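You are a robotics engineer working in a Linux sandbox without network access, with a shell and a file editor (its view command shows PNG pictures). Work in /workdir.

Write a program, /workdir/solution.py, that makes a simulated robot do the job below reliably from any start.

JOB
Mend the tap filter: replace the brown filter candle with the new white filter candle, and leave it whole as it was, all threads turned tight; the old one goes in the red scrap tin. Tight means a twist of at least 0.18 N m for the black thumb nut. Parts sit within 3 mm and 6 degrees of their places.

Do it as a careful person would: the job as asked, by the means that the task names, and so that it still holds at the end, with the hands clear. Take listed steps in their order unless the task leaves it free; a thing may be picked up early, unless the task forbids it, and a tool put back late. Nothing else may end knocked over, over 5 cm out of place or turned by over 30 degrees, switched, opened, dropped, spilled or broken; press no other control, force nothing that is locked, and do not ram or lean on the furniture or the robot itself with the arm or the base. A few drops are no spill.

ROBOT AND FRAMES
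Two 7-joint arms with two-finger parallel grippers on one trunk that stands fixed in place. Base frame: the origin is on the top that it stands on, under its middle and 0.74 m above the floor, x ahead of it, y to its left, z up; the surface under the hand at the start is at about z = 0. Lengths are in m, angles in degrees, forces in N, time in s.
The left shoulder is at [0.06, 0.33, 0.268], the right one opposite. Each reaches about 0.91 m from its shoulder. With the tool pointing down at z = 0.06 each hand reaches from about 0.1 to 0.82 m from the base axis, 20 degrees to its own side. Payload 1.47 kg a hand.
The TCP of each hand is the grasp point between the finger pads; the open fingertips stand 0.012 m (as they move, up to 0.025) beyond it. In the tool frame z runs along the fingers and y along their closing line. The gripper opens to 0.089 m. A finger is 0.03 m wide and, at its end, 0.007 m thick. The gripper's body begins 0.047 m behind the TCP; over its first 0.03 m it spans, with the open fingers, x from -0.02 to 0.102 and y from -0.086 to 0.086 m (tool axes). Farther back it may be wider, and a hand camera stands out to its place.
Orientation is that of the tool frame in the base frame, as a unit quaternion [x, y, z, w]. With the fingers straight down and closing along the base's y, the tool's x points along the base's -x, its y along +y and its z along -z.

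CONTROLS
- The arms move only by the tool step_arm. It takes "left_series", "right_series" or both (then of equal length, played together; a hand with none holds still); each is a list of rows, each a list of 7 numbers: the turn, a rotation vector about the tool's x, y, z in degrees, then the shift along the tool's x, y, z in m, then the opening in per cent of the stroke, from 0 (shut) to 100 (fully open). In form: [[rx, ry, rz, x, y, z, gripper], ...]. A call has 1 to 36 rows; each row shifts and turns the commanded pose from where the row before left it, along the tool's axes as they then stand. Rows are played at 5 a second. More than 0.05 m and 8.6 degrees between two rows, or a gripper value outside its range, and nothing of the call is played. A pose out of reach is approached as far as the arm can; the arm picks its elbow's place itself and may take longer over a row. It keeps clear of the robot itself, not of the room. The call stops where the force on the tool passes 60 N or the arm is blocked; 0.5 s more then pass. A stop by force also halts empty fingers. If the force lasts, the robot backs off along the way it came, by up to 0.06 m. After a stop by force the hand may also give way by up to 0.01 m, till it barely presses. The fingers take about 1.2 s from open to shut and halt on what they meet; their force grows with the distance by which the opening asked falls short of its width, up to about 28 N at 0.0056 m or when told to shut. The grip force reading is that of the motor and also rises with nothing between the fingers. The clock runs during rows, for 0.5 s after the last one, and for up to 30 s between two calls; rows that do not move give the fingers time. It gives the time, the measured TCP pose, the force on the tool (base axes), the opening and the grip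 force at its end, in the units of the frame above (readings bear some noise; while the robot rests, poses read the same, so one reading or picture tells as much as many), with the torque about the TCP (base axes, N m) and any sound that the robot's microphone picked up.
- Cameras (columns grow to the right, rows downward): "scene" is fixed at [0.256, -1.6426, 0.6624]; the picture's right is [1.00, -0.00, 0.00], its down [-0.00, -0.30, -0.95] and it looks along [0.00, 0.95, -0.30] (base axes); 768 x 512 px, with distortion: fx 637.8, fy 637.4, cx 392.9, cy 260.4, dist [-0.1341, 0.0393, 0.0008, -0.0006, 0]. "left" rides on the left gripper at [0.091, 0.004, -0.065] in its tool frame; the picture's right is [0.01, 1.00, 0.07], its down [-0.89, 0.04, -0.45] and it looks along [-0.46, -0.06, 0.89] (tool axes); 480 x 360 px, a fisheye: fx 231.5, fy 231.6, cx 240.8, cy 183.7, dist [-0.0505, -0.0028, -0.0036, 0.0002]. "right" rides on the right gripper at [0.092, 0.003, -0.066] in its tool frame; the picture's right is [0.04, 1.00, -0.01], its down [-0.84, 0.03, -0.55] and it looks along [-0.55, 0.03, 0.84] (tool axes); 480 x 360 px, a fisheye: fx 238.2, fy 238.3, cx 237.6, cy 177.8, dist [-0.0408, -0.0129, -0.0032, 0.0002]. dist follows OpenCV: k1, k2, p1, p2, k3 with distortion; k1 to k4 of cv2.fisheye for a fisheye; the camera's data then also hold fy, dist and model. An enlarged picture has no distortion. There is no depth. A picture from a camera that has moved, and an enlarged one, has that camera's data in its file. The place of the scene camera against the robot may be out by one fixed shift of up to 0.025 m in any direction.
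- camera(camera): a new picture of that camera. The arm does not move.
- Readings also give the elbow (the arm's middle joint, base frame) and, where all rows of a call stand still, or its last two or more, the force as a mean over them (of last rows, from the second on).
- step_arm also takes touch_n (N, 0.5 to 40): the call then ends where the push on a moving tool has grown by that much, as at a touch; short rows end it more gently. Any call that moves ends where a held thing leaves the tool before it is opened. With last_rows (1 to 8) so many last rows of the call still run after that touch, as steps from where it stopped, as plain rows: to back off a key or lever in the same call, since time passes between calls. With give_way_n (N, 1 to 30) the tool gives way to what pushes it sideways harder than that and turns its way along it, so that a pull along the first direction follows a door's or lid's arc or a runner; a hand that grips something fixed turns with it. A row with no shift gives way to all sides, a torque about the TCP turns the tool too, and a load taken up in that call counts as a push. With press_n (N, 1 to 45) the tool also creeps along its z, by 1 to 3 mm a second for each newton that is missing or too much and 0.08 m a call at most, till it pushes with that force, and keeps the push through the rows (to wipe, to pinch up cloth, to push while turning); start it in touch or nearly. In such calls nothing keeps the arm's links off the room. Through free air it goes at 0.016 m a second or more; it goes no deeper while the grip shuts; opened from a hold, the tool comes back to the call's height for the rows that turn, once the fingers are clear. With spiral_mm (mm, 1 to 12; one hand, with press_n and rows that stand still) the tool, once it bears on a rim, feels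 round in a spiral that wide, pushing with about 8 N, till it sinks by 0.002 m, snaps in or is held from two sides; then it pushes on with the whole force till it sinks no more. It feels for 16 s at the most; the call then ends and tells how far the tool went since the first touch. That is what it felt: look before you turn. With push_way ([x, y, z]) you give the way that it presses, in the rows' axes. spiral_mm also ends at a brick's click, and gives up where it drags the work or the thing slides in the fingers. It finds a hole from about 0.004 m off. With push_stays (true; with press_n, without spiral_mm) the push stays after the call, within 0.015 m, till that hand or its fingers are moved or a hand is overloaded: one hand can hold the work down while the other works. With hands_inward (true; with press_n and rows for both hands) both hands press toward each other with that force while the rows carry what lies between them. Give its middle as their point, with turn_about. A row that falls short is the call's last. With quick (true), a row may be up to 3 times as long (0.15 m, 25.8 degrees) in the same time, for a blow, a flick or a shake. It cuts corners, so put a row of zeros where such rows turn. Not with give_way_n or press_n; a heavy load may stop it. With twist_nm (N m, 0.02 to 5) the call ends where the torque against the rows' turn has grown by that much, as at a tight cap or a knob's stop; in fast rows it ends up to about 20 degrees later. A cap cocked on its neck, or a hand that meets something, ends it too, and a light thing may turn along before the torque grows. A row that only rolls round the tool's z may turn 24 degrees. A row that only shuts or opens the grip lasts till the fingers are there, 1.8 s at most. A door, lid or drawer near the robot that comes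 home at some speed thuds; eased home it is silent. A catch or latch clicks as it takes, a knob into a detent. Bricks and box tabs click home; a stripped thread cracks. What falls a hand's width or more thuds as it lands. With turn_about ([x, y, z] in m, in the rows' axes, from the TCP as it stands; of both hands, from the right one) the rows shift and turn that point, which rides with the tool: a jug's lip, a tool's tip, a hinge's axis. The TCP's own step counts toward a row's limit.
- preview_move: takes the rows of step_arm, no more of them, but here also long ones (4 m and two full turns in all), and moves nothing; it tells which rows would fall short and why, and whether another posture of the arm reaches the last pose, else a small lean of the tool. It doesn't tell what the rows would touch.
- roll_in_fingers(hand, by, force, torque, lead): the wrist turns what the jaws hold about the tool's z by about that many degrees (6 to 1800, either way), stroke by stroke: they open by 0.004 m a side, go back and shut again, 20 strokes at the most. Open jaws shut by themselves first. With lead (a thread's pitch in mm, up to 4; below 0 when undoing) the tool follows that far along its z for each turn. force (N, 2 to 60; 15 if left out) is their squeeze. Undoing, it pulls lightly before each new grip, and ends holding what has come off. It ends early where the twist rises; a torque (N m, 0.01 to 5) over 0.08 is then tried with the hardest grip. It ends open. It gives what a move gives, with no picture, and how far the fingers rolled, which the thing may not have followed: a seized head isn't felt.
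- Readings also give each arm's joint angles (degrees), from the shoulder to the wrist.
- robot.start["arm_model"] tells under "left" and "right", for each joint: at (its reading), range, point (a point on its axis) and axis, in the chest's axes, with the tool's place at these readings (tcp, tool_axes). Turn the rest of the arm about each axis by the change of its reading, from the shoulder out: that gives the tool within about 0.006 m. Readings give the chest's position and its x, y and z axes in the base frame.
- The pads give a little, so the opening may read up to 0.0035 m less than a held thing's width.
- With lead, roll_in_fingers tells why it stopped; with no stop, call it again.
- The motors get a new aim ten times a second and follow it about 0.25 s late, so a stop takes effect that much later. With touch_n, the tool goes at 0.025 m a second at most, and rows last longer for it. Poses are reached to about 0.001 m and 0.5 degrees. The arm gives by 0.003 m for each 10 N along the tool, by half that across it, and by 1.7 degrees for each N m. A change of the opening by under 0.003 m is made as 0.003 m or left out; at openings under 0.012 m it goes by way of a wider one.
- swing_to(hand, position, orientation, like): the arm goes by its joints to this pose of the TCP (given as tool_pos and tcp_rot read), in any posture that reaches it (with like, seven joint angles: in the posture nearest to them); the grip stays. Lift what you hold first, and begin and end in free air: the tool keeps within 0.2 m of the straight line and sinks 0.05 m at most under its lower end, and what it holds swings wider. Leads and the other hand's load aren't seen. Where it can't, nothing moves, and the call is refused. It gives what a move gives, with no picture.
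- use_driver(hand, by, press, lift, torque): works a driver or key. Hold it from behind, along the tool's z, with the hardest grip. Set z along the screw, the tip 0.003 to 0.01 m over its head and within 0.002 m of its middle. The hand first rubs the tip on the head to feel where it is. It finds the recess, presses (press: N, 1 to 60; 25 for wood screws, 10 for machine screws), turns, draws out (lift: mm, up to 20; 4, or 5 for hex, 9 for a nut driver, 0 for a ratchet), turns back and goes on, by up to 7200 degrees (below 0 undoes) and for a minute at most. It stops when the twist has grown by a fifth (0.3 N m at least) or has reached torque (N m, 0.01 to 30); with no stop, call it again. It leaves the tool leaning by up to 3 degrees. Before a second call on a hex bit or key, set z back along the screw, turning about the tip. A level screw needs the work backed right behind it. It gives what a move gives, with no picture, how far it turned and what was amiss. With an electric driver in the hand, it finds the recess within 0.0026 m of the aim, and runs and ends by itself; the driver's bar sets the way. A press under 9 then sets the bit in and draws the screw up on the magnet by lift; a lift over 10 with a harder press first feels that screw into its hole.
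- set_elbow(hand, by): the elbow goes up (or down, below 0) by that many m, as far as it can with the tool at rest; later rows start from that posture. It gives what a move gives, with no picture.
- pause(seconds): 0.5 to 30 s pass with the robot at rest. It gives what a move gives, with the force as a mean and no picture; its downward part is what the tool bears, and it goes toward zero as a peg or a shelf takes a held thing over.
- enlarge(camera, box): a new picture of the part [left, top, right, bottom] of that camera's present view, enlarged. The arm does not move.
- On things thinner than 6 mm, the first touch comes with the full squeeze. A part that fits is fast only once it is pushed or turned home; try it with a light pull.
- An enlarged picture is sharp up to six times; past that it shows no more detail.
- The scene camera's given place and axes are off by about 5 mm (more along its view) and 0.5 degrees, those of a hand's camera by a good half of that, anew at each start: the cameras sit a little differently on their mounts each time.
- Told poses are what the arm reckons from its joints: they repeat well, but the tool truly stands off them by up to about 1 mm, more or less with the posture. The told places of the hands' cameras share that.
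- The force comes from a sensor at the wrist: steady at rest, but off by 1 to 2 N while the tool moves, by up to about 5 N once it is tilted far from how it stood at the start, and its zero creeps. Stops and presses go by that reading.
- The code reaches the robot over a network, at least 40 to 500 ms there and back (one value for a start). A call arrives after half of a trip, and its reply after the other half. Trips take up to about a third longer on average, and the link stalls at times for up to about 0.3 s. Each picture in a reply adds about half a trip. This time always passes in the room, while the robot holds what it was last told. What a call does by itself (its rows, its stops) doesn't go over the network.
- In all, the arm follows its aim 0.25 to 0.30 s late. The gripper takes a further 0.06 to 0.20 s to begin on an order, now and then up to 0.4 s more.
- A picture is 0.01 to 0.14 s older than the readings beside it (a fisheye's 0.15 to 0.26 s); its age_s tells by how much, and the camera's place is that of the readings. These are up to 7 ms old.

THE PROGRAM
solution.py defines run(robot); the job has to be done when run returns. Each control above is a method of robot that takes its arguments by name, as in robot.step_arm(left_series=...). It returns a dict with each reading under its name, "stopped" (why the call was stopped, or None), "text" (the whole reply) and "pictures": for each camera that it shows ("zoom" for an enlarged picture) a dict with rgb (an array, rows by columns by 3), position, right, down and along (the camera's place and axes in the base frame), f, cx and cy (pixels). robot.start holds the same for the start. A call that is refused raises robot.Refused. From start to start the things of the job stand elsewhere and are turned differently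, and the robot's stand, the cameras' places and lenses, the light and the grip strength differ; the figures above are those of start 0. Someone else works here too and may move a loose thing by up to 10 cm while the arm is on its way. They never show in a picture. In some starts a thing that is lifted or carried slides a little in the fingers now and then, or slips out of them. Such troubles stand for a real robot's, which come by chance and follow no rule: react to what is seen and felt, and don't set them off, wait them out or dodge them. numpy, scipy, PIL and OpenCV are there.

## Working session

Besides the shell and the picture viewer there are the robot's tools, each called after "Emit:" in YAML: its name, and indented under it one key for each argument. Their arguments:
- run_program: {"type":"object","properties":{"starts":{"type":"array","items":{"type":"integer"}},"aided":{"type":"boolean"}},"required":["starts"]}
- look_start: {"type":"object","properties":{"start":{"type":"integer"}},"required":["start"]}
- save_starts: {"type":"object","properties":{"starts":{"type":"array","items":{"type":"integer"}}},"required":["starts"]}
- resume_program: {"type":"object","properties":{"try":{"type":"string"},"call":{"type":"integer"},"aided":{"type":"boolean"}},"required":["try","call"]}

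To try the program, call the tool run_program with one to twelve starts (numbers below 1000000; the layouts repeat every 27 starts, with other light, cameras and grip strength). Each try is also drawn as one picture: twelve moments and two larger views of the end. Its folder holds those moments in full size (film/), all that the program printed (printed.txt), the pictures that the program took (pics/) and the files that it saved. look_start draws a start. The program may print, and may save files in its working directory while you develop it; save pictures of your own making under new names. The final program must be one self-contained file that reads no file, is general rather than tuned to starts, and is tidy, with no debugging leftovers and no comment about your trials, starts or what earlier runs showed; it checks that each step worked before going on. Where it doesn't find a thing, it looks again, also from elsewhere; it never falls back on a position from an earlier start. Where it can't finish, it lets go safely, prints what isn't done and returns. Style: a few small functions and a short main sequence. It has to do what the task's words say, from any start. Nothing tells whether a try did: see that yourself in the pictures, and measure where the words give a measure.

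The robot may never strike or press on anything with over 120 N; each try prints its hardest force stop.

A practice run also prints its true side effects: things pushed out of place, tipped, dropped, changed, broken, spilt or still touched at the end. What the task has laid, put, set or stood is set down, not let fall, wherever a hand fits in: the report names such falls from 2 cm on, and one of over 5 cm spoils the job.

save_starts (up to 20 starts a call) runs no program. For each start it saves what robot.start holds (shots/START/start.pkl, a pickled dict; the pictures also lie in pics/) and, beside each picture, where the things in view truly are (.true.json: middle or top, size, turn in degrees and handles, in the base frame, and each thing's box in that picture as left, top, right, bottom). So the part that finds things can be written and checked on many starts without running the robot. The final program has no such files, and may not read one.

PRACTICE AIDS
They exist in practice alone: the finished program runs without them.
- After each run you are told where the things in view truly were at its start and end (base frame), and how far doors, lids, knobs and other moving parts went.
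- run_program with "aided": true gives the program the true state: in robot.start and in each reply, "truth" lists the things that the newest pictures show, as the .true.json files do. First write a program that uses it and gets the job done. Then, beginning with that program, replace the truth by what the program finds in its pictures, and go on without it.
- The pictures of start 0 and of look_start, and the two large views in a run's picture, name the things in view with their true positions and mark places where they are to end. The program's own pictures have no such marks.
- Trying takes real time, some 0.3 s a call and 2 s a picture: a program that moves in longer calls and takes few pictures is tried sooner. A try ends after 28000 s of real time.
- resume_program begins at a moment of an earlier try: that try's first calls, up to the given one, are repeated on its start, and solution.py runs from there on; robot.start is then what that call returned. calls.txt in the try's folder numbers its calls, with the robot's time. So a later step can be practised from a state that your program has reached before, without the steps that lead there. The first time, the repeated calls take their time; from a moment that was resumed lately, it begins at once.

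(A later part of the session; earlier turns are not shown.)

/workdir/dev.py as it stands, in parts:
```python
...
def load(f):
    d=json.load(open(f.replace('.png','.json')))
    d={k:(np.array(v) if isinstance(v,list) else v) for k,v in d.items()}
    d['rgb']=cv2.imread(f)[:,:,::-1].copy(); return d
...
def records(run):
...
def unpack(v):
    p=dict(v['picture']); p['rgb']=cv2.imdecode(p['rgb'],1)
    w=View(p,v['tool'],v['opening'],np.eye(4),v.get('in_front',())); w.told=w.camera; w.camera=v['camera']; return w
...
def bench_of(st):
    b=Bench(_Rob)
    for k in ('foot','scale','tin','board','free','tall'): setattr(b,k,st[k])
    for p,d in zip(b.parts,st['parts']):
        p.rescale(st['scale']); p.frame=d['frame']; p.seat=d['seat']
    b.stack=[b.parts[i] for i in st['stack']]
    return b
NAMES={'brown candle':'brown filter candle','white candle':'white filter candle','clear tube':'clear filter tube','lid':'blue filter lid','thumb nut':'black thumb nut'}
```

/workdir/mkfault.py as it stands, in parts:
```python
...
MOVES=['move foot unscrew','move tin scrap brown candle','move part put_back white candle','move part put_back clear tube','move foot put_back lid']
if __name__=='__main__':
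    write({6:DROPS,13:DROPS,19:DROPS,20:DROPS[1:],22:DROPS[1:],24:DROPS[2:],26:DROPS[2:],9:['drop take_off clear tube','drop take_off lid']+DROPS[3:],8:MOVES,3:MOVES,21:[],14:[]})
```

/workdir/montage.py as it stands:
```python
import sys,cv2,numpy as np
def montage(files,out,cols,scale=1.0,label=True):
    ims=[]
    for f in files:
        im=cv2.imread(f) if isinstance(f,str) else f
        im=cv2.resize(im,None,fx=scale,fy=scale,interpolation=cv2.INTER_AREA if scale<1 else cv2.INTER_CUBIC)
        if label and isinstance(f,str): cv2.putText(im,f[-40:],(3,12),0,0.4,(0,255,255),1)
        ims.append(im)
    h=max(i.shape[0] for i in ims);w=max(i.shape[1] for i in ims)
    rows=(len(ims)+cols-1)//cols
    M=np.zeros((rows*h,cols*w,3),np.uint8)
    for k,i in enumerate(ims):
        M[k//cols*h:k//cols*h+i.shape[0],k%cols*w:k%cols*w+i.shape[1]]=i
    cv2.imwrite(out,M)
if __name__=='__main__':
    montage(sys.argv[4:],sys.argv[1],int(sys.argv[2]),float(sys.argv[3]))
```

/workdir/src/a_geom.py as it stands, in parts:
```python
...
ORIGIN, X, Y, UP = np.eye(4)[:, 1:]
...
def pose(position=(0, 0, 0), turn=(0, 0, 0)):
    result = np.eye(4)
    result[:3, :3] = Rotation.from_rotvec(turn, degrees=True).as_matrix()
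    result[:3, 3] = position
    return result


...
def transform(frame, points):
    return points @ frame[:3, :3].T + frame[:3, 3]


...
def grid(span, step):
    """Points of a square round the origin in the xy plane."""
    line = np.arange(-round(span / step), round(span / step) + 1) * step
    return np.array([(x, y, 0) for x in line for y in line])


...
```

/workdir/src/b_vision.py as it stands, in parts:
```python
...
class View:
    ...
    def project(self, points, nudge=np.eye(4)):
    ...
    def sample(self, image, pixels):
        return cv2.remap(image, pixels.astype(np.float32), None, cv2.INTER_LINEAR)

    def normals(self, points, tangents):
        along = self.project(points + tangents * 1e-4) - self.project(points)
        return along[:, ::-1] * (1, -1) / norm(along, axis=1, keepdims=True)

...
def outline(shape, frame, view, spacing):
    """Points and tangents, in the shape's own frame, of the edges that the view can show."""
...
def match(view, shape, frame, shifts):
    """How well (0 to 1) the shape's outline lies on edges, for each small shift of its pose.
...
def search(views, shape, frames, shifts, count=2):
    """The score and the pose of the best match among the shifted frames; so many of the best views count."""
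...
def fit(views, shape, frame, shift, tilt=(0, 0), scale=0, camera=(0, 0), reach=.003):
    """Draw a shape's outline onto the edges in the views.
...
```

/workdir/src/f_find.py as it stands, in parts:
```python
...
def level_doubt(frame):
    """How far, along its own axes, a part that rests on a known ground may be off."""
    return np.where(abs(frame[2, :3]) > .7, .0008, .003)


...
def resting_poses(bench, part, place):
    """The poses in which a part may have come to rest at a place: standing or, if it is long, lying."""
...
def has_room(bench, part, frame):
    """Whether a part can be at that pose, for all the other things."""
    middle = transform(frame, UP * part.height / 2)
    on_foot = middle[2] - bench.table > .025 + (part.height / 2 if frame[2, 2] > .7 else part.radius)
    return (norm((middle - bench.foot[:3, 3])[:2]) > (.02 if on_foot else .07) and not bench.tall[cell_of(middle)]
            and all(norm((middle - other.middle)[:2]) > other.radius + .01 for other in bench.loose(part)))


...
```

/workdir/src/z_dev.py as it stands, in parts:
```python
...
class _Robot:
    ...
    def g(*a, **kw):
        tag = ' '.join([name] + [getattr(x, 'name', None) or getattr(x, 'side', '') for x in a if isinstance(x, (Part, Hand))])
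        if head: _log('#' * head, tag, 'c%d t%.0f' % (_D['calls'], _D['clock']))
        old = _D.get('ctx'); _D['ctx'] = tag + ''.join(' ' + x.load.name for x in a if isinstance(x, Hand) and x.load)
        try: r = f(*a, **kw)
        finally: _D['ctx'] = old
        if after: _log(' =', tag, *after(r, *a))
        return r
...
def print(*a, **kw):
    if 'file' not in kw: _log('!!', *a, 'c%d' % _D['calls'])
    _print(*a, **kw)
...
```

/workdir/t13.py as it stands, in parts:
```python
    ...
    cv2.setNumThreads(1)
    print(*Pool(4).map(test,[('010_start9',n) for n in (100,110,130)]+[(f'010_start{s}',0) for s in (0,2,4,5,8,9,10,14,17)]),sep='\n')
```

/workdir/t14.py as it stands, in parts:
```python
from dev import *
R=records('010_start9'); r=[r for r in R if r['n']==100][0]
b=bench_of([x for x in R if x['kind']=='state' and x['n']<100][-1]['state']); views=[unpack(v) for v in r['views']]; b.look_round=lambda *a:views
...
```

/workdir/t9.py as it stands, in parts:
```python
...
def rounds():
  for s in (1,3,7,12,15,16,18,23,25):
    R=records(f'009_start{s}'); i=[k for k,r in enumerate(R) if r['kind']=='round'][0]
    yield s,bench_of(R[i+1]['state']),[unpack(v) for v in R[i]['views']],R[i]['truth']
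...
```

Emit:
run_program:
  starts: [6,13,19,20,22,24,26,9,8,3,21,14]
  aided: true

```text
start 6: the program ran to its end; ended at 587 s after 291 calls; force stops 0; side effects: none; picture: runs/011_start6/film.png
truly, at the start (base frame, m): blue filter foot middle [0.207, -0.047, 0.075], turned -31.0 degrees; white filter candle middle [0.192, 0.121, 0.046], turned -178.0 degrees; clear filter tube middle [0.207, -0.047, 0.072], turned -31.0 degrees; blue filter lid middle [0.207, -0.047, 0.129], turned -31.0 degrees; black thumb nut middle [0.207, -0.047, 0.149], turned -31.0 degrees; brown filter candle middle [0.207, -0.047, 0.072], turned -31.0 degrees; scrap top [0.3, -0.317, -0.004], turned -74.0 degrees; tap filter leaflet middle [0.505, -0.038, 0.124], turned -78.0 degrees; red scrap tin middle [0.3, -0.317, 0.008], turned -74.0 degrees
truly, at the end (base frame, m): blue filter foot middle [0.208, -0.051, 0.075], turned -31.0 degrees; white filter candle middle [0.14, 0.07, 0.008], turned -73.0 degrees; clear filter tube middle [0.335, 0.215, 0.042], turned 29.0 degrees; blue filter lid middle [0.345, -0.034, 0.003], turned -17.0 degrees; black thumb nut middle [0.324, -0.124, 0.0], turned -167.0 degrees; brown filter candle middle [0.3, -0.32, 0.04], turned 26.0 degrees; scrap top [0.3, -0.317, -0.004], turned -74.0 degrees
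truly, parts that move: brown gift mailer front wall turns from 90 (shut) to 0 (open) degrees: 0 at the start, 0 to 0 on the way, 0 at the end; brown gift mailer left front ear turns from 90 (shut) to 0 (open) degrees: -0 at the start, -0 to -0 on the way, -0 at the end; brown gift mailer back wall turns from 90 (shut) to 0 (open) degrees: -0 at the start, -0 to -0 on the way, -0 at the end
Setback: the brown candle left the fingers.
Setback: the white candle left the fingers.
Setback: the right hand did not get where it was sent.
Setback: the right hand did not get where it was sent.
Setback: the right hand did not get where it was sent.
Setback: the right hand did not get where it was sent.
Setback: the right hand did not get where it was sent.
Setback: the right hand did not get where it was sent.
Setback: the right hand did not get where it was sent.
Setback: the right hand did not get where it was sent.
Setback: the right hand did not get where it was sent.
Not done: put back white candle
Not done: put back clear tube
Not done: put back lid
Not done: put back thumb nut
Not done: tighten

start 13: the program ran to its end; ended at 1055 s after 444 calls; force stops 0; side effects: none; picture: runs/011_start13/film.png
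truly, at the start (base frame, m): blue filter foot middle [0.416, 0.108, 0.087], turned -25.0 degrees; white filter candle middle [0.174, 0.038, 0.056], turned -8.0 degrees; clear filter tube middle [0.416, 0.108, 0.084], turned -25.0 degrees; blue filter lid middle [0.416, 0.108, 0.143], turned -25.0 degrees; black thumb nut middle [0.416, 0.108, 0.166], turned -140.0 degrees; brown filter candle middle [0.416, 0.108, 0.084], turned -25.0 degrees; scrap top [0.653, 0.138, 0.004], turned 25.0 degrees; tap filter leaflet middle [0.386, 0.39, 0.132], turned 11.0 degrees; candle board middle [0.211, 0.064, 0.013], turned 9.0 degrees
truly, at the end (base frame, m): blue filter foot middle [0.415, 0.11, 0.087], turned -24.0 degrees; white filter candle middle [0.415, 0.111, 0.084], turned 41.0 degrees; clear filter tube middle [0.505, 0.171, 0.041], turned -58.0 degrees; blue filter lid middle [0.486, -0.01, 0.012], turned -9.0 degrees; black thumb nut middle [0.385, -0.026, 0.008], turned 12.0 degrees; brown filter candle middle [0.653, 0.14, 0.05], turned 127.0 degrees; scrap top [0.653, 0.138, 0.004], turned 25.0 degrees; tap filter leaflet middle [0.386, 0.39, 0.132], turned 11.0 degrees
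truly, parts that move: brown gift mailer front wall turns from 90 (shut) to 0 (open) degrees: 0 at the start, 0 to 0 on the way, 0 at the end; brown gift mailer right front ear turns from 90 (shut) to 0 (open) degrees: -0 at the start, -0 to -0 on the way, -0 at the end
Setback: the brown candle left the fingers.
Setback: the white candle left the fingers.
Setback: the clear tube left the fingers.
Setback: the clear tube is not where it was.
Setback: the clear tube was not found.
Setback: the clear tube was not found.
Setback: the clear tube was not found.
Setback: the clear tube was not found.
Setback: the clear tube was not found.
Setback: the clear tube was not found.
Setback: the clear tube was not found.
Setback: the clear tube was not found.
Not done: put back clear tube
Not done: put back lid
Not done: put back thumb nut
Not done: tighten

start 19: the program ran to its end; ended at 945 s after 475 calls; force stops 0; side effects: tf glass was dropped, not set down; tf lid was dropped, not set down; tf candle was dropped, not set down; picture: runs/011_start19/film.png
truly, at the start (base frame, m): blue filter foot middle [0.311, -0.273, 0.077], turned -37.0 degrees; white filter candle middle [0.169, -0.028, 0.047], turned 17.0 degrees; clear filter tube middle [0.311, -0.273, 0.074], turned -37.0 degrees; blue filter lid middle [0.311, -0.273, 0.132], turned -37.0 degrees; black thumb nut middle [0.311, -0.273, 0.155], turned 152.0 degrees; brown filter candle middle [0.311, -0.273, 0.074], turned -37.0 degrees; scrap top [0.534, -0.394, -0.006], turned -10.0 degrees; tap filter leaflet middle [0.564, 0.007, 0.123], turned -50.0 degrees; candle board middle [0.147, -0.034, 0.003], turned -31.0 degrees; red scrap tin middle [0.534, -0.394, 0.005],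 turned -10.0 degrees
truly, at the end (base frame, m): 
Setback: the brown candle left the fingers.
Setback: the white candle left the fingers.
Setback: the clear tube left the fingers.
Setback: the lid left the fingers.
Setback: the thumb nut left the fingers.

start 20: the program ran to its end; ended at 1149 s after 546 calls; force stops 0; side effects: none; picture: runs/011_start20/film.png
truly, at the start (base frame, m): blue filter foot middle [0.191, 0.046, 0.077], turned -77.0 degrees; white filter candle middle [0.209, 0.211, 0.047], turned 84.0 degrees; clear filter tube middle [0.191, 0.046, 0.074], turned -77.0 degrees; blue filter lid middle [0.191, 0.046, 0.131], turned -77.0 degrees; black thumb nut middle [0.191, 0.046, 0.153], turned -41.0 degrees; brown filter candle middle [0.191, 0.046, 0.074], turned -77.0 degrees; scrap top [0.259, -0.18, -0.003], turned -132.0 degrees; tap filter leaflet middle [0.511, -0.04, 0.125], turned -94.0 degrees; candle board middle [0.26, 0.201, 0.005], turned -138.0 degrees; red scrap tin middle [0.259, -0.18, 0.008], turned -132.0 degrees
truly, at the end (base frame, m): blue filter foot middle [0.19, 0.044, 0.077], turned -77.0 degrees; white filter candle middle [0.19, 0.044, 0.074], turned 68.0 degrees; clear filter tube middle [0.19, 0.043, 0.074], turned -110.0 degrees; blue filter lid middle [0.382, 0.065, 0.004], turned -129.0 degrees; black thumb nut middle [0.324, 0.007, 0.001], turned -39.0 degrees; brown filter candle middle [0.259, -0.18, 0.041], turned -151.0 degrees; scrap top [0.26, -0.179, -0.003], turned -132.0 degrees; folded red t-shirt middle [0.053, 0.754, 0.002], turned -95.0 degrees
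Setback: the white candle left the fingers.
Setback: the clear tube left the fingers.
Setback: the lid is not where it was.
Setback: the lid left the fingers.
Setback: the fingers did not get hold of the lid.
Setback: the fingers did not get hold of the lid.
Setback: the fingers did not get hold of the lid.
Setback: the fingers did not get hold of the lid.
Setback: the fingers did not get hold of the lid.
Setback: the fingers did not get hold of the lid.
Setback: the fingers did not get hold of the lid.
Setback: the fingers did not get hold of the lid.
Not done: put back lid
Not done: put back thumb nut
Not done: tighten

start 22: the program ran to its end; ended at 993 s after 405 calls; force stops 0; side effects: none; picture: runs/011_start22/film.png
truly, at the start (base frame, m): blue filter foot middle [0.351, -0.252, 0.085], turned -38.0 degrees; white filter candle middle [0.212, -0.093, 0.054], turned -29.0 degrees; clear filter tube middle [0.351, -0.252, 0.082], turned -38.0 degrees; blue filter lid middle [0.351, -0.252, 0.142], turned -38.0 degrees; black thumb nut middle [0.351, -0.252, 0.163], turned 41.0 degrees; brown filter candle middle [0.351, -0.252, 0.082], turned -38.0 degrees; scrap top [0.411, -0.52, 0.001], turned -54.0 degrees; tap filter leaflet middle [0.567, -0.123, 0.13], turned -48.0 degrees; candle board middle [0.174, -0.083, 0.01], turned -50.0 degrees
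truly, at the end (base frame, m): blue filter foot middle [0.351, -0.252, 0.085], turned -38.0 degrees; white filter candle middle [0.352, -0.253, 0.082], turned -21.0 degrees; clear filter tube middle [0.327, -0.35, 0.024], turned -92.0 degrees; blue filter lid middle [0.467, -0.331, 0.009], turned -53.0 degrees; black thumb nut middle [0.29, -0.419, 0.006], turned 129.0 degrees; brown filter candle middle [0.41, -0.521, 0.048], turned 38.0 degrees; scrap top [0.411, -0.52, 0.001], turned -54.0 degrees; red scrap tin middle [0.411, -0.52, 0.013], turned -54.0 degrees
truly, parts that move: brown gift mailer right inner wall turns from 90 (shut) to 0 (open) degrees: 0 at the start, 0 to 0 on the way, 0 at the end; brown gift mailer back wall turns from 90 (shut) to 0 (open) degrees: -0 at the start, -0 to -0 on the way, -0 at the end
Setback: the white candle left the fingers.
Setback: the clear tube left the fingers.
Setback: the clear tube is not where it was.
Setback: the clear tube was not found.
Setback: the clear tube was not found.
Setback: the clear tube was not found.
Setback: the clear tube was not found.
Setback: the clear tube was not found.
Setback: the clear tube was not found.
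Setback: the clear tube was not found.
Setback: the clear tube was not found.
Not done: put back clear tube
Not done: put back lid
Not done: put back thumb nut
Not done: tighten

start 24: the program ran to its end; ended at 900 s after 370 calls; force stops 0; side effects: none; picture: runs/011_start24/film.png
truly, at the start (base frame, m): blue filter foot middle [0.27, -0.257, 0.084], turned 5.0 degrees; white filter candle middle [0.191, -0.029, 0.054], turned 112.0 degrees; clear filter tube middle [0.27, -0.257, 0.081], turned 5.0 degrees; blue filter lid middle [0.27, -0.257, 0.14], turned 5.0 degrees; black thumb nut middle [0.27, -0.257, 0.16], turned 5.0 degrees; brown filter candle middle [0.27, -0.257, 0.081], turned 5.0 degrees; scrap top [0.435, -0.445, 0.002], turned -48.0 degrees; tap filter leaflet middle [0.504, -0.01, 0.13], turned -52.0 degrees; red scrap tin middle [0.435, -0.445, 0.013], turned -48.0 degrees; candle board middle [0.212, -0.021, 0.011], turned -84.0 degrees
truly, at the end (base frame, m): blue filter foot middle [0.269, -0.258, 0.084], turned 4.0 degrees; white filter candle middle [0.269, -0.258, 0.081], turned 68.0 degrees; clear filter tube middle [0.416, -0.142, 0.024], turned -16.0 degrees; blue filter lid middle [0.351, -0.145, 0.01], turned -41.0 degrees; black thumb nut middle [0.407, -0.289, 0.006], turned -144.0 degrees; brown filter candle middle [0.434, -0.445, 0.048], turned 49.0 degrees; scrap top [0.435, -0.445, 0.002], turned -48.0 degrees
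Setback: the clear tube left the fingers.
Setback: the clear tube was not found.
Setback: the clear tube was not found.
Setback: the clear tube was not found.
Setback: the clear tube was not found.
Setback: the clear tube was not found.
Setback: the clear tube was not found.
Setback: the clear tube was not found.
Setback: the clear tube was not found.
Setback: the clear tube was not found.
Not done: put back clear tube
Not done: put back lid
Not done: put back thumb nut
Not done: tighten

start 26: the program ran to its end; ended at 1034 s after 501 calls; force stops 0; side effects: none; picture: runs/011_start26/film.png
truly, at the start (base frame, m): blue filter foot middle [0.344, -0.178, 0.084], turned 0.0 degrees; white filter candle middle [0.235, -0.027, 0.054], turned 97.0 degrees; clear filter tube middle [0.344, -0.178, 0.08], turned 0.0 degrees; blue filter lid middle [0.344, -0.178, 0.139], turned 0.0 degrees; black thumb nut middle [0.344, -0.178, 0.161], turned -124.0 degrees; brown filter candle middle [0.344, -0.178, 0.08], turned 0.0 degrees; scrap top [0.523, -0.323, 0.002], turned -12.0 degrees; tap filter leaflet middle [0.573, 0.097, 0.131], turned -43.0 degrees; candle board middle [0.19, -0.015, 0.011], turned -53.0 degrees; red scrap tin middle [0.523, -0.323, 0.012], turned -12.0 degrees
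truly, at the end (base frame, m): 
Setback: the clear tube left the fingers.
Setback: the lid left the fingers.
Setback: the lid is not where it was.
Setback: the fingers did not get hold of the lid.
Setback: the fingers did not get hold of the lid.
Setback: the fingers did not get hold of the lid.
Setback: the fingers did not get hold of the lid.
Setback: the fingers did not get hold of the lid.
Setback: the fingers did not get hold of the lid.
Setback: the fingers did not get hold of the lid.
Setback: the fingers did not get hold of the lid.
Not done: put back lid
Not done: put back thumb nut
Not done: tighten

start 9: the program ran to its end; ended at 733 s after 387 calls; force stops 0; side effects: none; picture: runs/011_start9/film.png
truly, at the start (base frame, m): blue filter foot middle [0.299, -0.11, 0.076], turned 18.0 degrees; white filter candle middle [0.112, 0.076, 0.047], turned -28.0 degrees; clear filter tube middle [0.299, -0.11, 0.073], turned 18.0 degrees; blue filter lid middle [0.299, -0.11, 0.13], turned 18.0 degrees; black thumb nut middle [0.299, -0.11, 0.152], turned -109.0 degrees; brown filter candle middle [0.299, -0.11, 0.073], turned 18.0 degrees; scrap top [0.479, -0.23, -0.003], turned -60.0 degrees; tap filter leaflet middle [0.508, 0.109, 0.125], turned -34.0 degrees; red scrap tin middle [0.479, -0.23, 0.007], turned -60.0 degrees
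truly, at the end (base frame, m): 
truly, parts that move: brown gift mailer right inner wall turns from 90 (shut) to 0 (open) degrees: 0 at the start, 0 to 0 on the way, 0 at the end
Setback: the lid left the fingers.
Setback: the fingers did not get hold of the lid.
Setback: the fingers did not get hold of the lid.
Setback: the fingers did not get hold of the lid.
Setback: the fingers did not get hold of the lid.
Setback: the fingers did not get hold of the lid.
Setback: the fingers did not get hold of the lid.
Setback: the fingers did not get hold of the lid.
Setback: the fingers did not get hold of the lid.
Setback: the fingers did not get hold of the lid.
Not done: take off lid
Not done: take off clear tube
Not done: scrap brown candle
Not done: put back white candle
Not done: put back clear tube
Not done: put back lid
Not done: put back thumb nut
Not done: tighten

start 8: the program ran to its end; ended at 727 s after 394 calls; force stops 0; side effects: none; picture: runs/011_start8/film.png
truly, at the start (base frame, m): blue filter foot middle [0.434, -0.098, 0.08], turned -84.0 degrees; white filter candle middle [0.191, -0.056, 0.049], turned 146.0 degrees; clear filter tube middle [0.434, -0.098, 0.076], turned -84.0 degrees; blue filter lid middle [0.434, -0.098, 0.135], turned -84.0 degrees; black thumb nut middle [0.434, -0.098, 0.157], turned -85.0 degrees; brown filter candle middle [0.434, -0.098, 0.076], turned -84.0 degrees; scrap top [0.592, -0.308, -0.003], turned -46.0 degrees; tap filter leaflet middle [0.633, 0.031, 0.126], turned -32.0 degrees; candle board middle [0.244, -0.072, 0.006], turned -49.0 degrees; red scrap tin middle [0.592, -0.308, 0.007], turned -46.0 degrees
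truly, at the end (base frame, m): blue filter foot middle [0.435, -0.099, 0.08], turned -85.0 degrees; white filter candle middle [0.434, -0.098, 0.076], turned 101.0 degrees; clear filter tube middle [0.435, -0.098, 0.076], turned -129.0 degrees; blue filter lid middle [0.434, -0.098, 0.135], turned -57.0 degrees; black thumb nut middle [0.435, -0.099, 0.155], turned 179.0 degrees; brown filter candle middle [0.593, -0.307, 0.043], turned 36.0 degrees; scrap top [0.592, -0.308, -0.003], turned -46.0 degrees
truly, parts that move: brown gift mailer front wall turns from 90 (shut) to 0 (open) degrees: 0 at the start, 0 to 0 on the way, 0 at the end; brown gift mailer right front ear turns from 90 (shut) to 0 (open) degrees: -0 at the start, -0 to -0 on the way, -0 at the end
Setback: the filter is not where it was.
Setback: the white candle is not where it was.
Setback: the clear tube is not where it was.
Setback: the filter is not where it was.

start 3: the program ran to its end; ended at 967 s after 429 calls; force stops 0; side effects: none; picture: runs/011_start3/film.png
truly, at the start (base frame, m): blue filter foot middle [0.17, -0.036, 0.085], turned -132.0 degrees; white filter candle middle [0.238, 0.215, 0.054], turned -100.0 degrees; clear filter tube middle [0.17, -0.036, 0.081], turned -132.0 degrees; blue filter lid middle [0.17, -0.036, 0.14], turned -132.0 degrees; black thumb nut middle [0.17, -0.036, 0.16], turned -132.0 degrees; brown filter candle middle [0.17, -0.036, 0.081], turned -132.0 degrees; scrap top [0.204, -0.252, 0.003], turned -66.0 degrees; tap filter leaflet middle [0.531, -0.036, 0.131], turned -85.0 degrees; candle board middle [0.219, 0.19, 0.012], turned -79.0 degrees; red scrap tin middle [0.204, -0.252, 0.014], turned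 -66.0 degrees
truly, at the end (base frame, m): blue filter foot middle [0.171, -0.036, 0.085], turned -133.0 degrees; white filter candle middle [0.17, -0.036, 0.081], turned -99.0 degrees; clear filter tube middle [0.171, -0.036, 0.081], turned -82.0 degrees; blue filter lid middle [0.171, -0.036, 0.14], turned -142.0 degrees; black thumb nut middle [0.171, -0.036, 0.16], turned 63.0 degrees; brown filter candle middle [0.201, -0.249, 0.048], turned -133.0 degrees; scrap top [0.204, -0.252, 0.003], turned -66.0 degrees
truly, parts that move: brown gift mailer front wall turns from 90 (shut) to 0 (open) degrees: 0 at the start, 0 to 0 on the way, 0 at the end; brown gift mailer right outer wall turns from 90 (shut) to 0 (open) degrees: -0 at the start, -0 to -0 on the way, -0 at the end; brown gift mailer right wall top turns from 90 (shut) to 0 (open) degrees: 0 at the start, 0 to 0 on the way, 0 at the end; brown gift mailer right inner wall turns from 90 (shut) to 0 (open) degrees: 0 at the start, 0 to 0 on the way, 0 at the end; brown gift mailer left front ear turns from 90 (shut) to 0 (open) degrees: -0 at the start, -0 to -0 on the way, -0 at the end
Setback: the filter is not where it was.
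Setback: the white candle is not where it was.
Setback: the clear tube is not where it was.
Setback: the filter is not where it was.

start 21: the program ran to its end; ended at 687 s after 393 calls; force stops 0; side effects: none; picture: runs/011_start21/film.png
truly, at the start (base frame, m): blue filter foot middle [0.238, -0.287, 0.082], turned -79.0 degrees; white filter candle middle [0.115, -0.02, 0.053], turned -19.0 degrees; clear filter tube middle [0.238, -0.287, 0.079], turned -79.0 degrees; blue filter lid middle [0.238, -0.287, 0.135], turned -79.0 degrees; black thumb nut middle [0.238, -0.287, 0.155], turned -79.0 degrees; brown filter candle middle [0.238, -0.287, 0.079], turned -79.0 degrees; scrap top [0.382, -0.43, 0.003], turned -45.0 degrees; tap filter leaflet middle [0.562, -0.1, 0.132], turned -57.0 degrees; red scrap tin middle [0.382, -0.43, 0.014], turned -45.0 degrees
truly, at the end (base frame, m): blue filter foot middle [0.235, -0.291, 0.082], turned -82.0 degrees; white filter candle middle [0.235, -0.292, 0.079], turned -33.0 degrees; clear filter tube middle [0.235, -0.292, 0.079], turned 82.0 degrees; blue filter lid middle [0.235, -0.292, 0.135], turned -37.0 degrees; black thumb nut middle [0.235, -0.291, 0.155], turned -113.0 degrees; brown filter candle middle [0.382, -0.431, 0.047], turned 69.0 degrees; scrap top [0.382, -0.431, 0.003], turned -45.0 degrees
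truly, parts that move: brown gift mailer front wall turns from 90 (shut) to 0 (open) degrees: 0 at the start, 0 to 0 on the way, 0 at the end
Setback: the clear tube is not where it was.

start 14: the program ran to its end; ended at 537 s after 320 calls; force stops 0; side effects: none; picture: runs/011_start14/film.png
truly, at the start (base frame, m): blue filter foot middle [0.362, -0.143, 0.075], turned -56.0 degrees; white filter candle middle [0.203, 0.006, 0.046], turned 24.0 degrees; clear filter tube middle [0.362, -0.143, 0.072], turned -56.0 degrees; blue filter lid middle [0.362, -0.143, 0.128], turned -56.0 degrees; black thumb nut middle [0.362, -0.143, 0.149], turned 60.0 degrees; brown filter candle middle [0.362, -0.143, 0.072], turned -56.0 degrees; scrap top [0.439, -0.345, -0.004], turned -67.0 degrees; tap filter leaflet middle [0.575, 0.025, 0.125], turned -47.0 degrees; red scrap tin middle [0.439, -0.345, 0.007], turned -67.0 degrees
truly, at the end (base frame, m): blue filter foot middle [0.359, -0.145, 0.075], turned -56.0 degrees; white filter candle middle [0.359, -0.145, 0.072], turned -6.0 degrees; clear filter tube middle [0.358, -0.145, 0.072], turned -57.0 degrees; blue filter lid middle [0.358, -0.145, 0.128], turned -102.0 degrees; black thumb nut middle [0.359, -0.145, 0.147], turned 112.0 degrees; brown filter candle middle [0.438, -0.342, 0.04], turned -56.0 degrees; scrap top [0.439, -0.345, -0.004], turned -67.0 degrees
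truly, parts that move: brown gift mailer back wall turns from 90 (shut) to 0 (open) degrees: -0 at the start, -0 to -0 on the way, -0 at the end; brown gift mailer right back ear turns from 90 (shut) to 0 (open) degrees: 0 at the start, 0 to 0 on the way, 0 at the end; brown gift mailer lid turns from 90 (shut) to 0 (open) degrees: -0 at the start, -0 to -0 on the way, -0 at the end; brown gift mailer left lid wing turns from 90 (shut) to 0 (open) degrees: 0 at the start, 0 to 0 on the way, 0 at the end
```

```bash
cd /workdir && for s in 6 13 19 20 22 24 26 9 21; do echo "== $s"; grep -E 'INJECT|SOUGHT|= seek' runs/011_start$s/log.txt | sed -E 's/^!! //; s/ #[0-9]+//; s/from place.*foot/foot/; s/ = seek [a-z]+( [a-z]+)? / ->/; s/ true [0-9]+$//' | awk '{k=$0; if ($1=="->") k=prev "x"; else prev=$0; if (!(k in seen)) print; seen[k]=1}' | tr '\n' ' ' | sed 's/INJECT/\n/g; s/SOUGHT [a-z]* *[a-z]* true/at/g; s/, / /g'; echo; done
```

```text
== 6

 drop scrap brown candle [0.2988 -0.1914 0.1796]  -> err [0.9 0.1 -0.5] tilt 0.0 at [0.272 -0.147 0.036] tilt 0 foot 0.115 tin 0.169 
 drop put_back white candle [0.2024 0.0004 0.2664]  -> err [0.8 0.4 0.1] tilt 89.2 at [0.14 0.07 0.008] tilt 90 foot 0.139 tin 0.421 
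== 13

 drop scrap brown candle [0.6498 0.134 0.1402]  -> err [-1.2 -0.6 -1.0] tilt 0.0 at [0.596 0.13 0.05] tilt 0 foot 0.183 tin 0.053 
 drop put_back white candle [0.259 0.0642 0.1978]  -> err [-1.1 0.1 -0.7] tilt 91.5 at [0.225 -0.05 0.017] tilt 90 foot 0.248 tin 0.467 
 drop put_back clear tube [0.4134 0.1099 0.3113]  -> err [-251.2 -119.9 -11.3] tilt 92.2 at [0.505 0.171 0.041] tilt 108 foot 0.110 tin 0.151 at [0.505 0.171 0.041] tilt 108 foot 0.109 tin 0.151 
== 19

 drop scrap brown candle [0.4755 -0.3584 0.1646]  -> err [-1.2 -0.7 -1.6] tilt 93.3 at [0.398 -0.361 0.007] tilt 90 foot 0.123 tin 0.135 
 drop put_back white candle [0.2715 -0.1794 0.2322]  -> err [91.9 -128.2 -11.1] tilt 0.0 at [0.169 -0.028 0.047] tilt 0 foot 0.285 tin 0.530 
 drop put_back clear tube [0.3232 -0.3351 0.2807]  -> err [128.7 -91.3 -24.0] tilt 89.4 at [0.341 -0.41 0.042] tilt 0 foot 0.138 tin 0.207 
 drop put_back lid [0.3095 -0.2754 0.2334]  -> err [-27.8 12.3 -0.7] tilt 0.0 at [0.445 -0.275 0.002] tilt 0 foot 0.135 tin 0.160 
 drop put_back thumb nut [0.3088 -0.2157 0.2045]  -> err [-41.5 42.2 -0.4] tilt 0.0 at [0.31 -0.139 -0.001] tilt 0 foot 0.137 tin 0.352 
== 20

 drop put_back white candle [0.1901 0.0433 0.2843]  -> err [0.4 -0.0 -0.8] tilt 91.4 at [0.233 0.167 0.019] tilt 90 foot 0.130 tin 0.349 
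 drop put_back clear tube [0.2693 0.1083 0.2222]  -> err [0.8 0.5 0.8] tilt 90.3 at [0.226 0.19 0.029] tilt 90 foot 0.150 tin 0.373  -> err [0.7 0.2 -0.7] tilt 0.0 at [0.381 0.073 0.004] tilt 0 foot 0.193 tin 0.282 
 drop put_back lid [0.3578 0.0696 0.2112]  -> err [2.3 -7.8 1.2] tilt 0.0  -> err [2.6 -7.4 0.9] tilt 0.0 at [0.383 0.065 0.004] tilt 180 foot 0.194 tin 0.276  -> err [1.0 0.4 0.8] tilt 0.0 at [0.382 0.066 0.004] tilt 180 foot 0.193 tin 0.276  -> err [1.3 -0.1 0.8] tilt 0.0 
== 22

 drop put_back white candle [0.3376 -0.2393 0.2992]  -> err [-1.4 -0.1 0.5] tilt 90.0 at [0.286 -0.128 0.014] tilt 90 foot 0.140 tin 0.411 
 drop put_back clear tube [0.4195 -0.3175 0.2348]  -> err [73.5 -124.8 1.5] tilt 85.5 at [0.327 -0.35 0.024] tilt 90 foot 0.100 tin 0.189 
== 24

 drop put_back clear tube [0.3782 -0.1999 0.1943] at [0.416 -0.142 0.024] tilt 90 foot 0.188 tin 0.305 
== 26

 drop put_back clear tube [0.3429 -0.1813 0.3043]  -> err [-1.0 -0.9 -1.4] tilt 92.7 at [0.255 -0.068 0.025] tilt 90 foot 0.143 tin 0.371 
 drop put_back lid [0.4048 -0.1802 0.2289]  -> err [0.6 0.9 1.6] tilt 0.0 at [0.486 -0.138 0.01] tilt 180 foot 0.148 tin 0.191  -> err [-0.1 0.6 1.3] tilt 0.0 at [0.486 -0.14 0.01] tilt 180 foot 0.147 tin 0.189  -> err [-0.6 0.9 1.3] tilt 0.0 at [0.486 -0.141 0.01] tilt 180 foot 0.147 tin 0.188  -> err [-0.6 0.3 1.4] tilt 0.0 
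== 9

 drop take_off lid [0.3224 -0.1999 0.1471]  -> err [-27.9 -120.0 -125.4] tilt 0.0 at [0.298 -0.112 0.13] tilt 0 foot 0.001 tin 0.212  -> err [-0.4 0.3 0.9] tilt 0.0 at [0.272 -0.232 0.004] tilt 180 foot 0.122 tin 0.203  -> err [-1.3 0.4 0.6] tilt 0.0 at [0.273 -0.232 0.004] tilt 180 foot 0.122 tin 0.202  -> err [-0.1 -0.1 0.7] tilt 0.0 at [0.275 -0.233 0.004] tilt 180 foot 0.123 tin 0.200 
== 21
 -> err [0.4 0.4 -0.6] tilt 0.0 at [0.388 -0.125 0.049] tilt 0 foot 0.226 tin 0.306 
```

```bash
cd /workdir && cat > t15.py <<'E'
from dev import *
def seeks(run):
    R=records(run); st=None
    for r in R:
        if r['kind']=='state': st=r['state']
        if r['kind']=='seek':
            b=bench_of(st); p=b.parts[r['part']]; p.frame=pose(r['place']-UP*p.height/2)
            if p in b.stack: b.stack.remove(p)
            views=[unpack(v) for v in r['views']]; b.look_round=lambda *a,views=views:views
            yield r,b,p,views,r['truth'][NAMES[p.name]]
if __name__=='__main__':
  rows=[]
  for s in (13,22,24):
    for r,b,p,views,T in [x for x in seeks(f'011_start{s}') if x[2].name=='clear tube'][:2]:
        sc,fr=search(views,p.shape,[pose(T['centre'],UP*h)@pose(turn=Y*T['tilt'])@pose(-UP*p.height/2) for h in range(0,360,3)],grid(.003,.001),3)
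        print(s,'%.2f'%sc,[match(v,p.shape,fr,np.zeros((1,3)))[0].round(2) for v in views],'%.2f'%fit(views,p.shape,fr,level_doubt(fr),tilt=(3,3),reach=.004).support,has_room(b,p,fr),(r['place']-T['centre']).round(2))
        if len(rows)<(13,22,24).index(s)+1:
            row=[]
            for v in views:
                c=np.clip(v.project(np.array(T['centre'])).astype(int),90,v.size-90)
                row.append(cv2.resize(v.picture['rgb'][c[1]-90:c[1]+90,c[0]-90:c[0]+90,::-1],(300,300)))
            rows.append(np.hstack(row))
  cv2.imwrite('v/a.png',np.vstack(rows))
E
python3 t15.py; grep -A14 'SOUGHT white' runs/011_start6/log.txt | grep -v search# | sed -E 's/ F \[[^]]*\]//; s/EXTRA.*approached as far as the arm can://' | cut -c1-220; grep -o 'row [0-9]*: the arm[^;]*' runs/011_start6/log.txt | cut -d: -f2 | sort | uniq -c
```

```text
13 0.70 [np.float64(0.72), np.float64(0.73), np.float64(0.67), np.float64(0.46)] 0.42 True [-0.09 -0.06  0.22]
13 0.48 [np.float64(0.05), np.float64(0.58), np.float64(0.39), np.float64(0.46)] 0.38 True [-0.25 -0.12 -0.01]
22 0.66 [np.float64(0.48), np.float64(0.6), np.float64(0.67), np.float64(0.71)] 0.51 True [0.09 0.03 0.16]
22 0.53 [np.float64(0.49), np.float64(0.41), np.float64(0.52), np.float64(0.6)] 0.42 True [ 0.07 -0.12  0.  ]
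24 0.73 [np.float64(0.78), np.float64(0.77), np.float64(0.29), np.float64(0.64)] 0.41 True [-0.04 -0.06  0.12]
24 0.73 [np.float64(0.87), np.float64(0.69), np.float64(0.31), np.float64(0.63)] 0.41 True [-0.04 -0.06  0.12]
!! SOUGHT white candle #99 true [0.14, 0.07, 0.008] tilt 90 from place 0.093 foot 0.139 tin 0.421
   c254 t474 l step_ 9 [0.1844, 0.079, 0.3682] h6 l0.2 Tz 0.02 w 0.0887 j [104, -43, -24, 126, -16, 94, -90] 
   c255 t478 l swing 0 [0.2697, 0.6937, 0.3682] h-120 l0.1 Tz 0.01 w 0.0887 j [-41, -11, -17, 106, -3, 86, 3] 
   c256 t482 r swing 0 [0.1839, -0.079, 0.3682] h-208 l0.2 Tz 0.0 w 0.0219 j [60, -38, 2, 127, 1, 91, 90] 
   c257 t485 r step_ 14 [0.1413, 0.0485, 0.1699] h-168 l38.2 Tz 0.04 w 0.0541 j [60, -16, 34, 147, -41, 48, 110]   row 12 (row 12: the arm would meet the robot's body; short by 0.019 m and 3.0 degrees)
   c258 t488 r step_ 11 [0.184, -0.0792, 0.3683] h-208 l0.4 Tz 0.0 w 0.0541 j [60, -38, 2, 127, 2, 91, 90] 
!! Setback: the right hand did not get where it was sent. c258
# let_go c258 t488
   c259 t491 r swing 0 [0.2703, -0.694, 0.3681] h-240 l0.0 Tz 0.0 w 0.0541 j [-41, -11, -17, 106, -3, 85, 3] 
   c260 t494 r swing 0 [0.1838, -0.079, 0.3681] h-208 l0.2 Tz 0.0 w 0.0541 j [60, -38, 2, 127, 1, 91, 91] 
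   c261 t497 r step_ 14 [0.1409, 0.0487, 0.1701] h-168 l38.2 Tz 0.03 w 0.0541 j [60, -16, 35, 147, -41, 48, 110]   row 12 (row 12: the arm would meet the robot's body; short by 0.019 m and 3.0 degrees)
   c262 t500 r step_ 11 [0.1842, -0.0798, 0.3685] h-208 l0.3 Tz -0.01 w 0.0541 j [60, -38, 2, 127, 2, 91, 90] 
!! Setback: the right hand did not get where it was sent. c262
# let_go c262 t500
   c263 t503 r swing 0 [0.27, -0.6943, 0.3682] h-240 l0.1 Tz 0.0 w 0.0541 j [-42, -11, -16, 105, -3, 86, 2] 
      9  the arm would meet the robot's body
```

View /workdir/v/a.png

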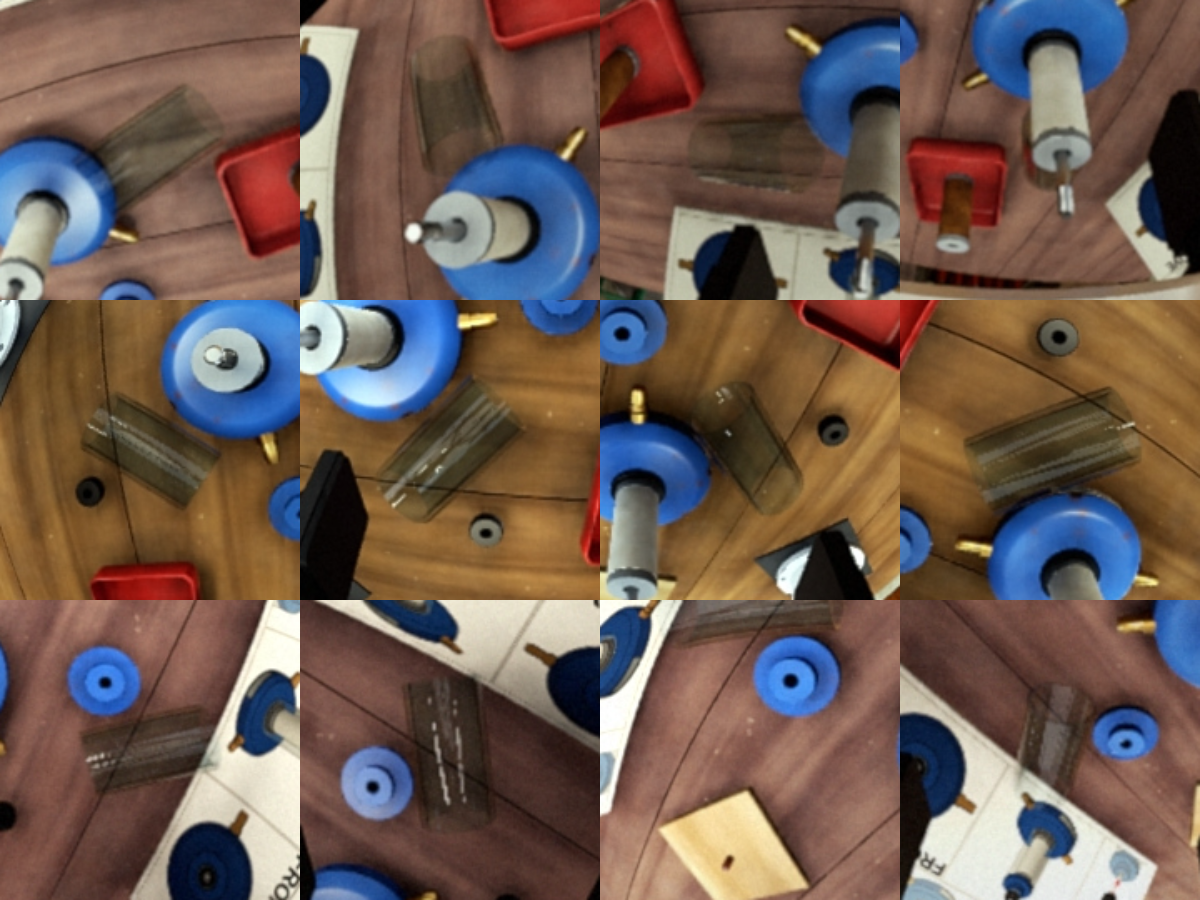

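```bash
cd /workdir && cat > t16.py <<'E'
from t15 import *
def cases():
    out=[]
    for s in (13,22,24,20,26,21,8,3):
        x=[x for x in seeks(f'011_start{s}') if x[2].name=='clear tube'][0]; out.append((f'011_{s}',x[1],x[3],x[4],x[0]['place']))
    R=records('010_start9'); r=[r for r in R if r['n']==100][0]
    out.append(('010_9L',bench_of([x for x in R if x['kind']=='state' and x['n']<100][-1]['state']),[unpack(v) for v in r['views']],r['truth']['clear filter tube'],np.array((.315,-.168,.2))))
    for run in [f'010_start{s}' for s in (0,2,4,5,10,14,17)]+[f'009_start{s}' for s in (1,7,12,15,16,18,23,25)]:
        R=records(run); i=[k for k,r in enumerate(R) if r['kind']=='round'][0]; T=R[i]['truth']['clear filter tube']
        out.append((run.replace('start',''),bench_of(R[i+1]['state']),[unpack(v) for v in R[i]['views']],T,np.add(T['centre'],(.053,-.051,0))))
    return out
if __name__=='__main__':
  ims=[]
  for name,b,views,T,_ in cases()[:18]:
    v=views[1]; c=np.clip(v.project(np.array(T['centre'])).astype(int),100,v.size-100)
    lg=np.log(cv2.GaussianBlur(v.picture['rgb'].astype('f'),(0,0),1.5)+8); rg=lg[...,0]-lg[...,1]; gb=lg[...,1]-lg[...,2]
    m=rg-.3*gb; m-=np.median(m[(rg>.12)&(rg<.8)&(gb>-.05)])
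    sl=np.s_[c[1]-100:c[1]+100,c[0]-100:c[0]+100]
    ims.append(cv2.applyColorMap(np.clip((m[sl]+.25)/.35*255,0,255).astype('uint8'),cv2.COLORMAP_JET))
  cv2.imwrite('v/a.png',np.vstack([np.hstack(ims[i:i+6]) for i in (0,6,12)]))
E
python3 t16.py
```

```text
(no output)
```

View /workdir/v/a.png

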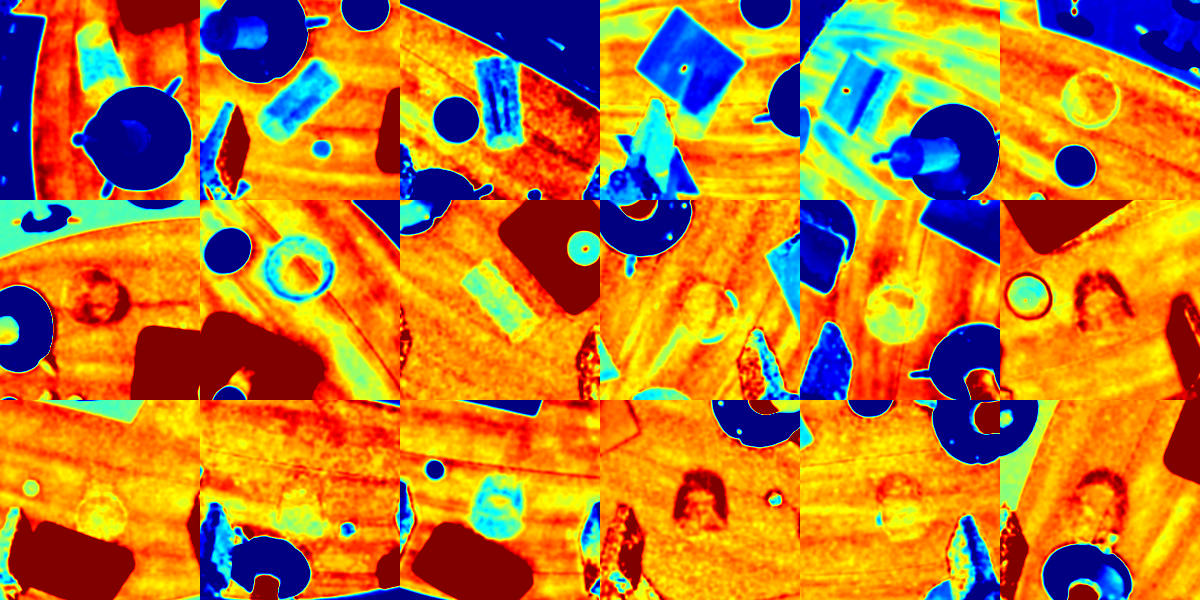

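```bash
cd /workdir && cat > t17.py <<'E'
from t16 import *
from multiprocessing import Pool
CS=cases()
def work(i):
    name,b,views,T,place=CS[i]; p=b.tube
    ms=[search(views,p.shape,[fr],grid(.02,.002),3) for spot in place+grid(.2,.04) for fr in resting_poses(b,p,spot)]
    ms=sorted([m for m in ms if has_room(b,p,m[1])],key=first)[::-1]
    d=lambda f:norm(transform(f,UP*p.height/2)-T['centre'])
    keep=[(k,m) for k,m in enumerate(ms) if d(m[1])<.015][:3]+[(k,m) for k,m in enumerate(ms) if d(m[1])>=.015][:20]
    return [(k,m[0],m[1],*fit(views,p.shape,m[1],level_doubt(m[1]),tilt=(3,3),reach=.004)[::3]) for k,m in keep]
if __name__=='__main__':
    cv2.setNumThreads(1); pickle.dump(Pool(2).map(work,range(len(CS))),open('/tmp/cands.pkl','wb'))
E
time OMP_NUM_THREADS=1 timeout 570 python3 t17.py
```

```text
real	8m30.639s
user	16m39.175s
sys	0m1.209s
```

```bash
cd /workdir && cat > t18.py <<'E'
from t16 import *
CS=cases(); CA=pickle.load(open('/tmp/cands.pkl','rb'))
def rim_steps(v,shape,fr,gap):
    if not hasattr(v,'_t'): v._t=np.log(cv2.GaussianBlur(v.picture['rgb'].astype('f'),(0,0),1.)+8)
    p,t=outline(shape[:1],fr,v,.003)
    if len(p)<20: return np.zeros((1,3))
    p,t=transform(fr,p),t@fr[:3,:3].T; px,n=v.project(p),v.normals(p,t); n*=np.sign(((px-px.mean(0))*n).sum(1))[:,None]
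    rim=((n@px.T).max(1)<(n*px).sum(1)+1.5)
    if not rim.any(): return np.zeros((1,3))
    s=v.sample(v._t,px[rim,None]+n[rim,None]*np.array([[gap],[-gap]]))
    return s[:,0]-s[:,1]
def coh(views,shape,fr,gap=2.5,k=3,unit=.1,cap=1.):
    out=[]
    for v in views:
        d=rim_steps(v,shape,fr,gap); g=d.mean(1,keepdims=True); f=np.c_[g,(d-g)*k]; m=norm(f,axis=1,keepdims=True)
        out.append((f/np.hypot(m,unit)*(m<cap)).mean(0))
    m=np.mean(out,0); return m[0],norm(m[1:])
F=[]
for (name,b,views,T,place),ca in zip(CS,CA):
    p=b.tube; rows=[]
    for k,sc,f0,f,sup in ca:
        d=norm(transform(f,UP*p.height/2)-T['centre'])
        rows.append((d,k,sc,sup,search(views,p.shape,[f],grid(.001,.001),3)[0],*coh(views,p.shape,f)))
    F.append((name,np.array(rows)))
pickle.dump(F,open('/tmp/feat.pkl','wb'))
for name,r in F:
    t,f=r[r[:,0]<.008],r[r[:,0]>.035]
    if not len(t): print(name,'no true',r[:,0].min().round(3)); continue
    fs=[lambda r:r[:,2]+r[:,3],lambda r:r[:,4]+r[:,3],lambda r:r[:,5],lambda r:r[:,6],lambda r:r[:,4]+r[:,3]+r[:,5]+r[:,6]]
    print(name.ljust(7),T['tilt'],'rank',int(t[:,1].min()),*['%.2f/%.2f'%(g(t).max(),g(f).max()) for g in fs])
E
time python3 t18.py
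```

```text
011_13 no true 0.014
011_22  0 rank 23 1.10/1.09 1.16/1.19 0.51/0.36 0.44/0.18 2.11/1.64
011_24  0 rank 4 0.97/0.91 1.07/0.93 0.41/0.39 0.28/0.17 1.74/1.29
011_20  0 rank 0 1.34/0.87 1.39/0.88 0.55/0.32 0.22/0.15 2.15/1.33
011_26  0 rank 0 1.20/0.89 1.21/0.92 0.61/0.28 0.33/0.26 2.09/1.23
011_21  0 rank 0 1.39/0.91 1.39/0.92 0.50/0.37 0.24/0.29 2.13/1.43
011_8   0 rank 0 1.15/0.97 1.17/0.98 0.39/0.30 0.25/0.16 1.80/1.07
011_3   0 rank 0 1.35/0.99 1.37/0.91 0.55/0.33 0.31/0.22 2.23/1.26
010_9L  0 rank 0 1.16/0.77 1.17/0.82 0.62/0.31 0.33/0.23 1.93/1.20
010_0   0 rank 0 1.42/0.79 1.46/0.78 0.69/0.30 0.10/0.23 2.22/1.23
010_2   0 rank 0 1.54/0.83 1.55/0.86 0.72/0.42 0.15/0.21 2.41/1.38
010_4   0 rank 0 1.35/0.82 1.37/0.74 0.66/0.33 0.22/0.26 2.24/1.17
010_5   0 rank 0 1.31/0.86 1.32/0.86 0.58/0.40 0.29/0.16 2.09/1.28
010_10  0 rank 0 1.51/1.07 1.55/1.11 0.56/0.32 0.09/0.21 2.18/1.60
010_14  0 rank 0 1.42/1.11 1.44/1.25 0.57/0.39 0.43/0.20 2.44/1.68
010_17  0 rank 0 1.32/0.82 1.38/0.83 0.62/0.29 0.25/0.23 2.24/1.18
009_1   0 rank 0 1.60/0.95 1.60/1.02 0.68/0.35 0.18/0.24 2.44/1.58
009_7   0 rank 0 1.41/0.99 1.45/1.01 0.63/0.32 0.13/0.21 2.18/1.51
009_12  0 rank 0 1.27/0.77 1.30/0.77 0.69/0.31 0.12/0.45 2.10/1.34
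009_15  0 rank 0 1.41/1.00 1.42/1.05 0.55/0.31 0.42/0.24 2.38/1.37
009_16  0 rank 0 1.30/0.91 1.30/0.83 0.57/0.32 0.44/0.19 2.29/1.14
009_18  0 rank 0 1.36/0.96 1.37/0.99 0.62/0.45 0.35/0.13 2.34/1.33
009_23  0 rank 1 1.31/0.94 1.32/0.94 0.52/0.23 0.33/0.11 2.11/1.24
009_25  0 rank 0 1.55/1.03 1.56/1.05 0.59/0.35 0.20/0.14 2.35/1.43
real	0m15.222s
user	0m13.749s
sys	0m1.547s
```

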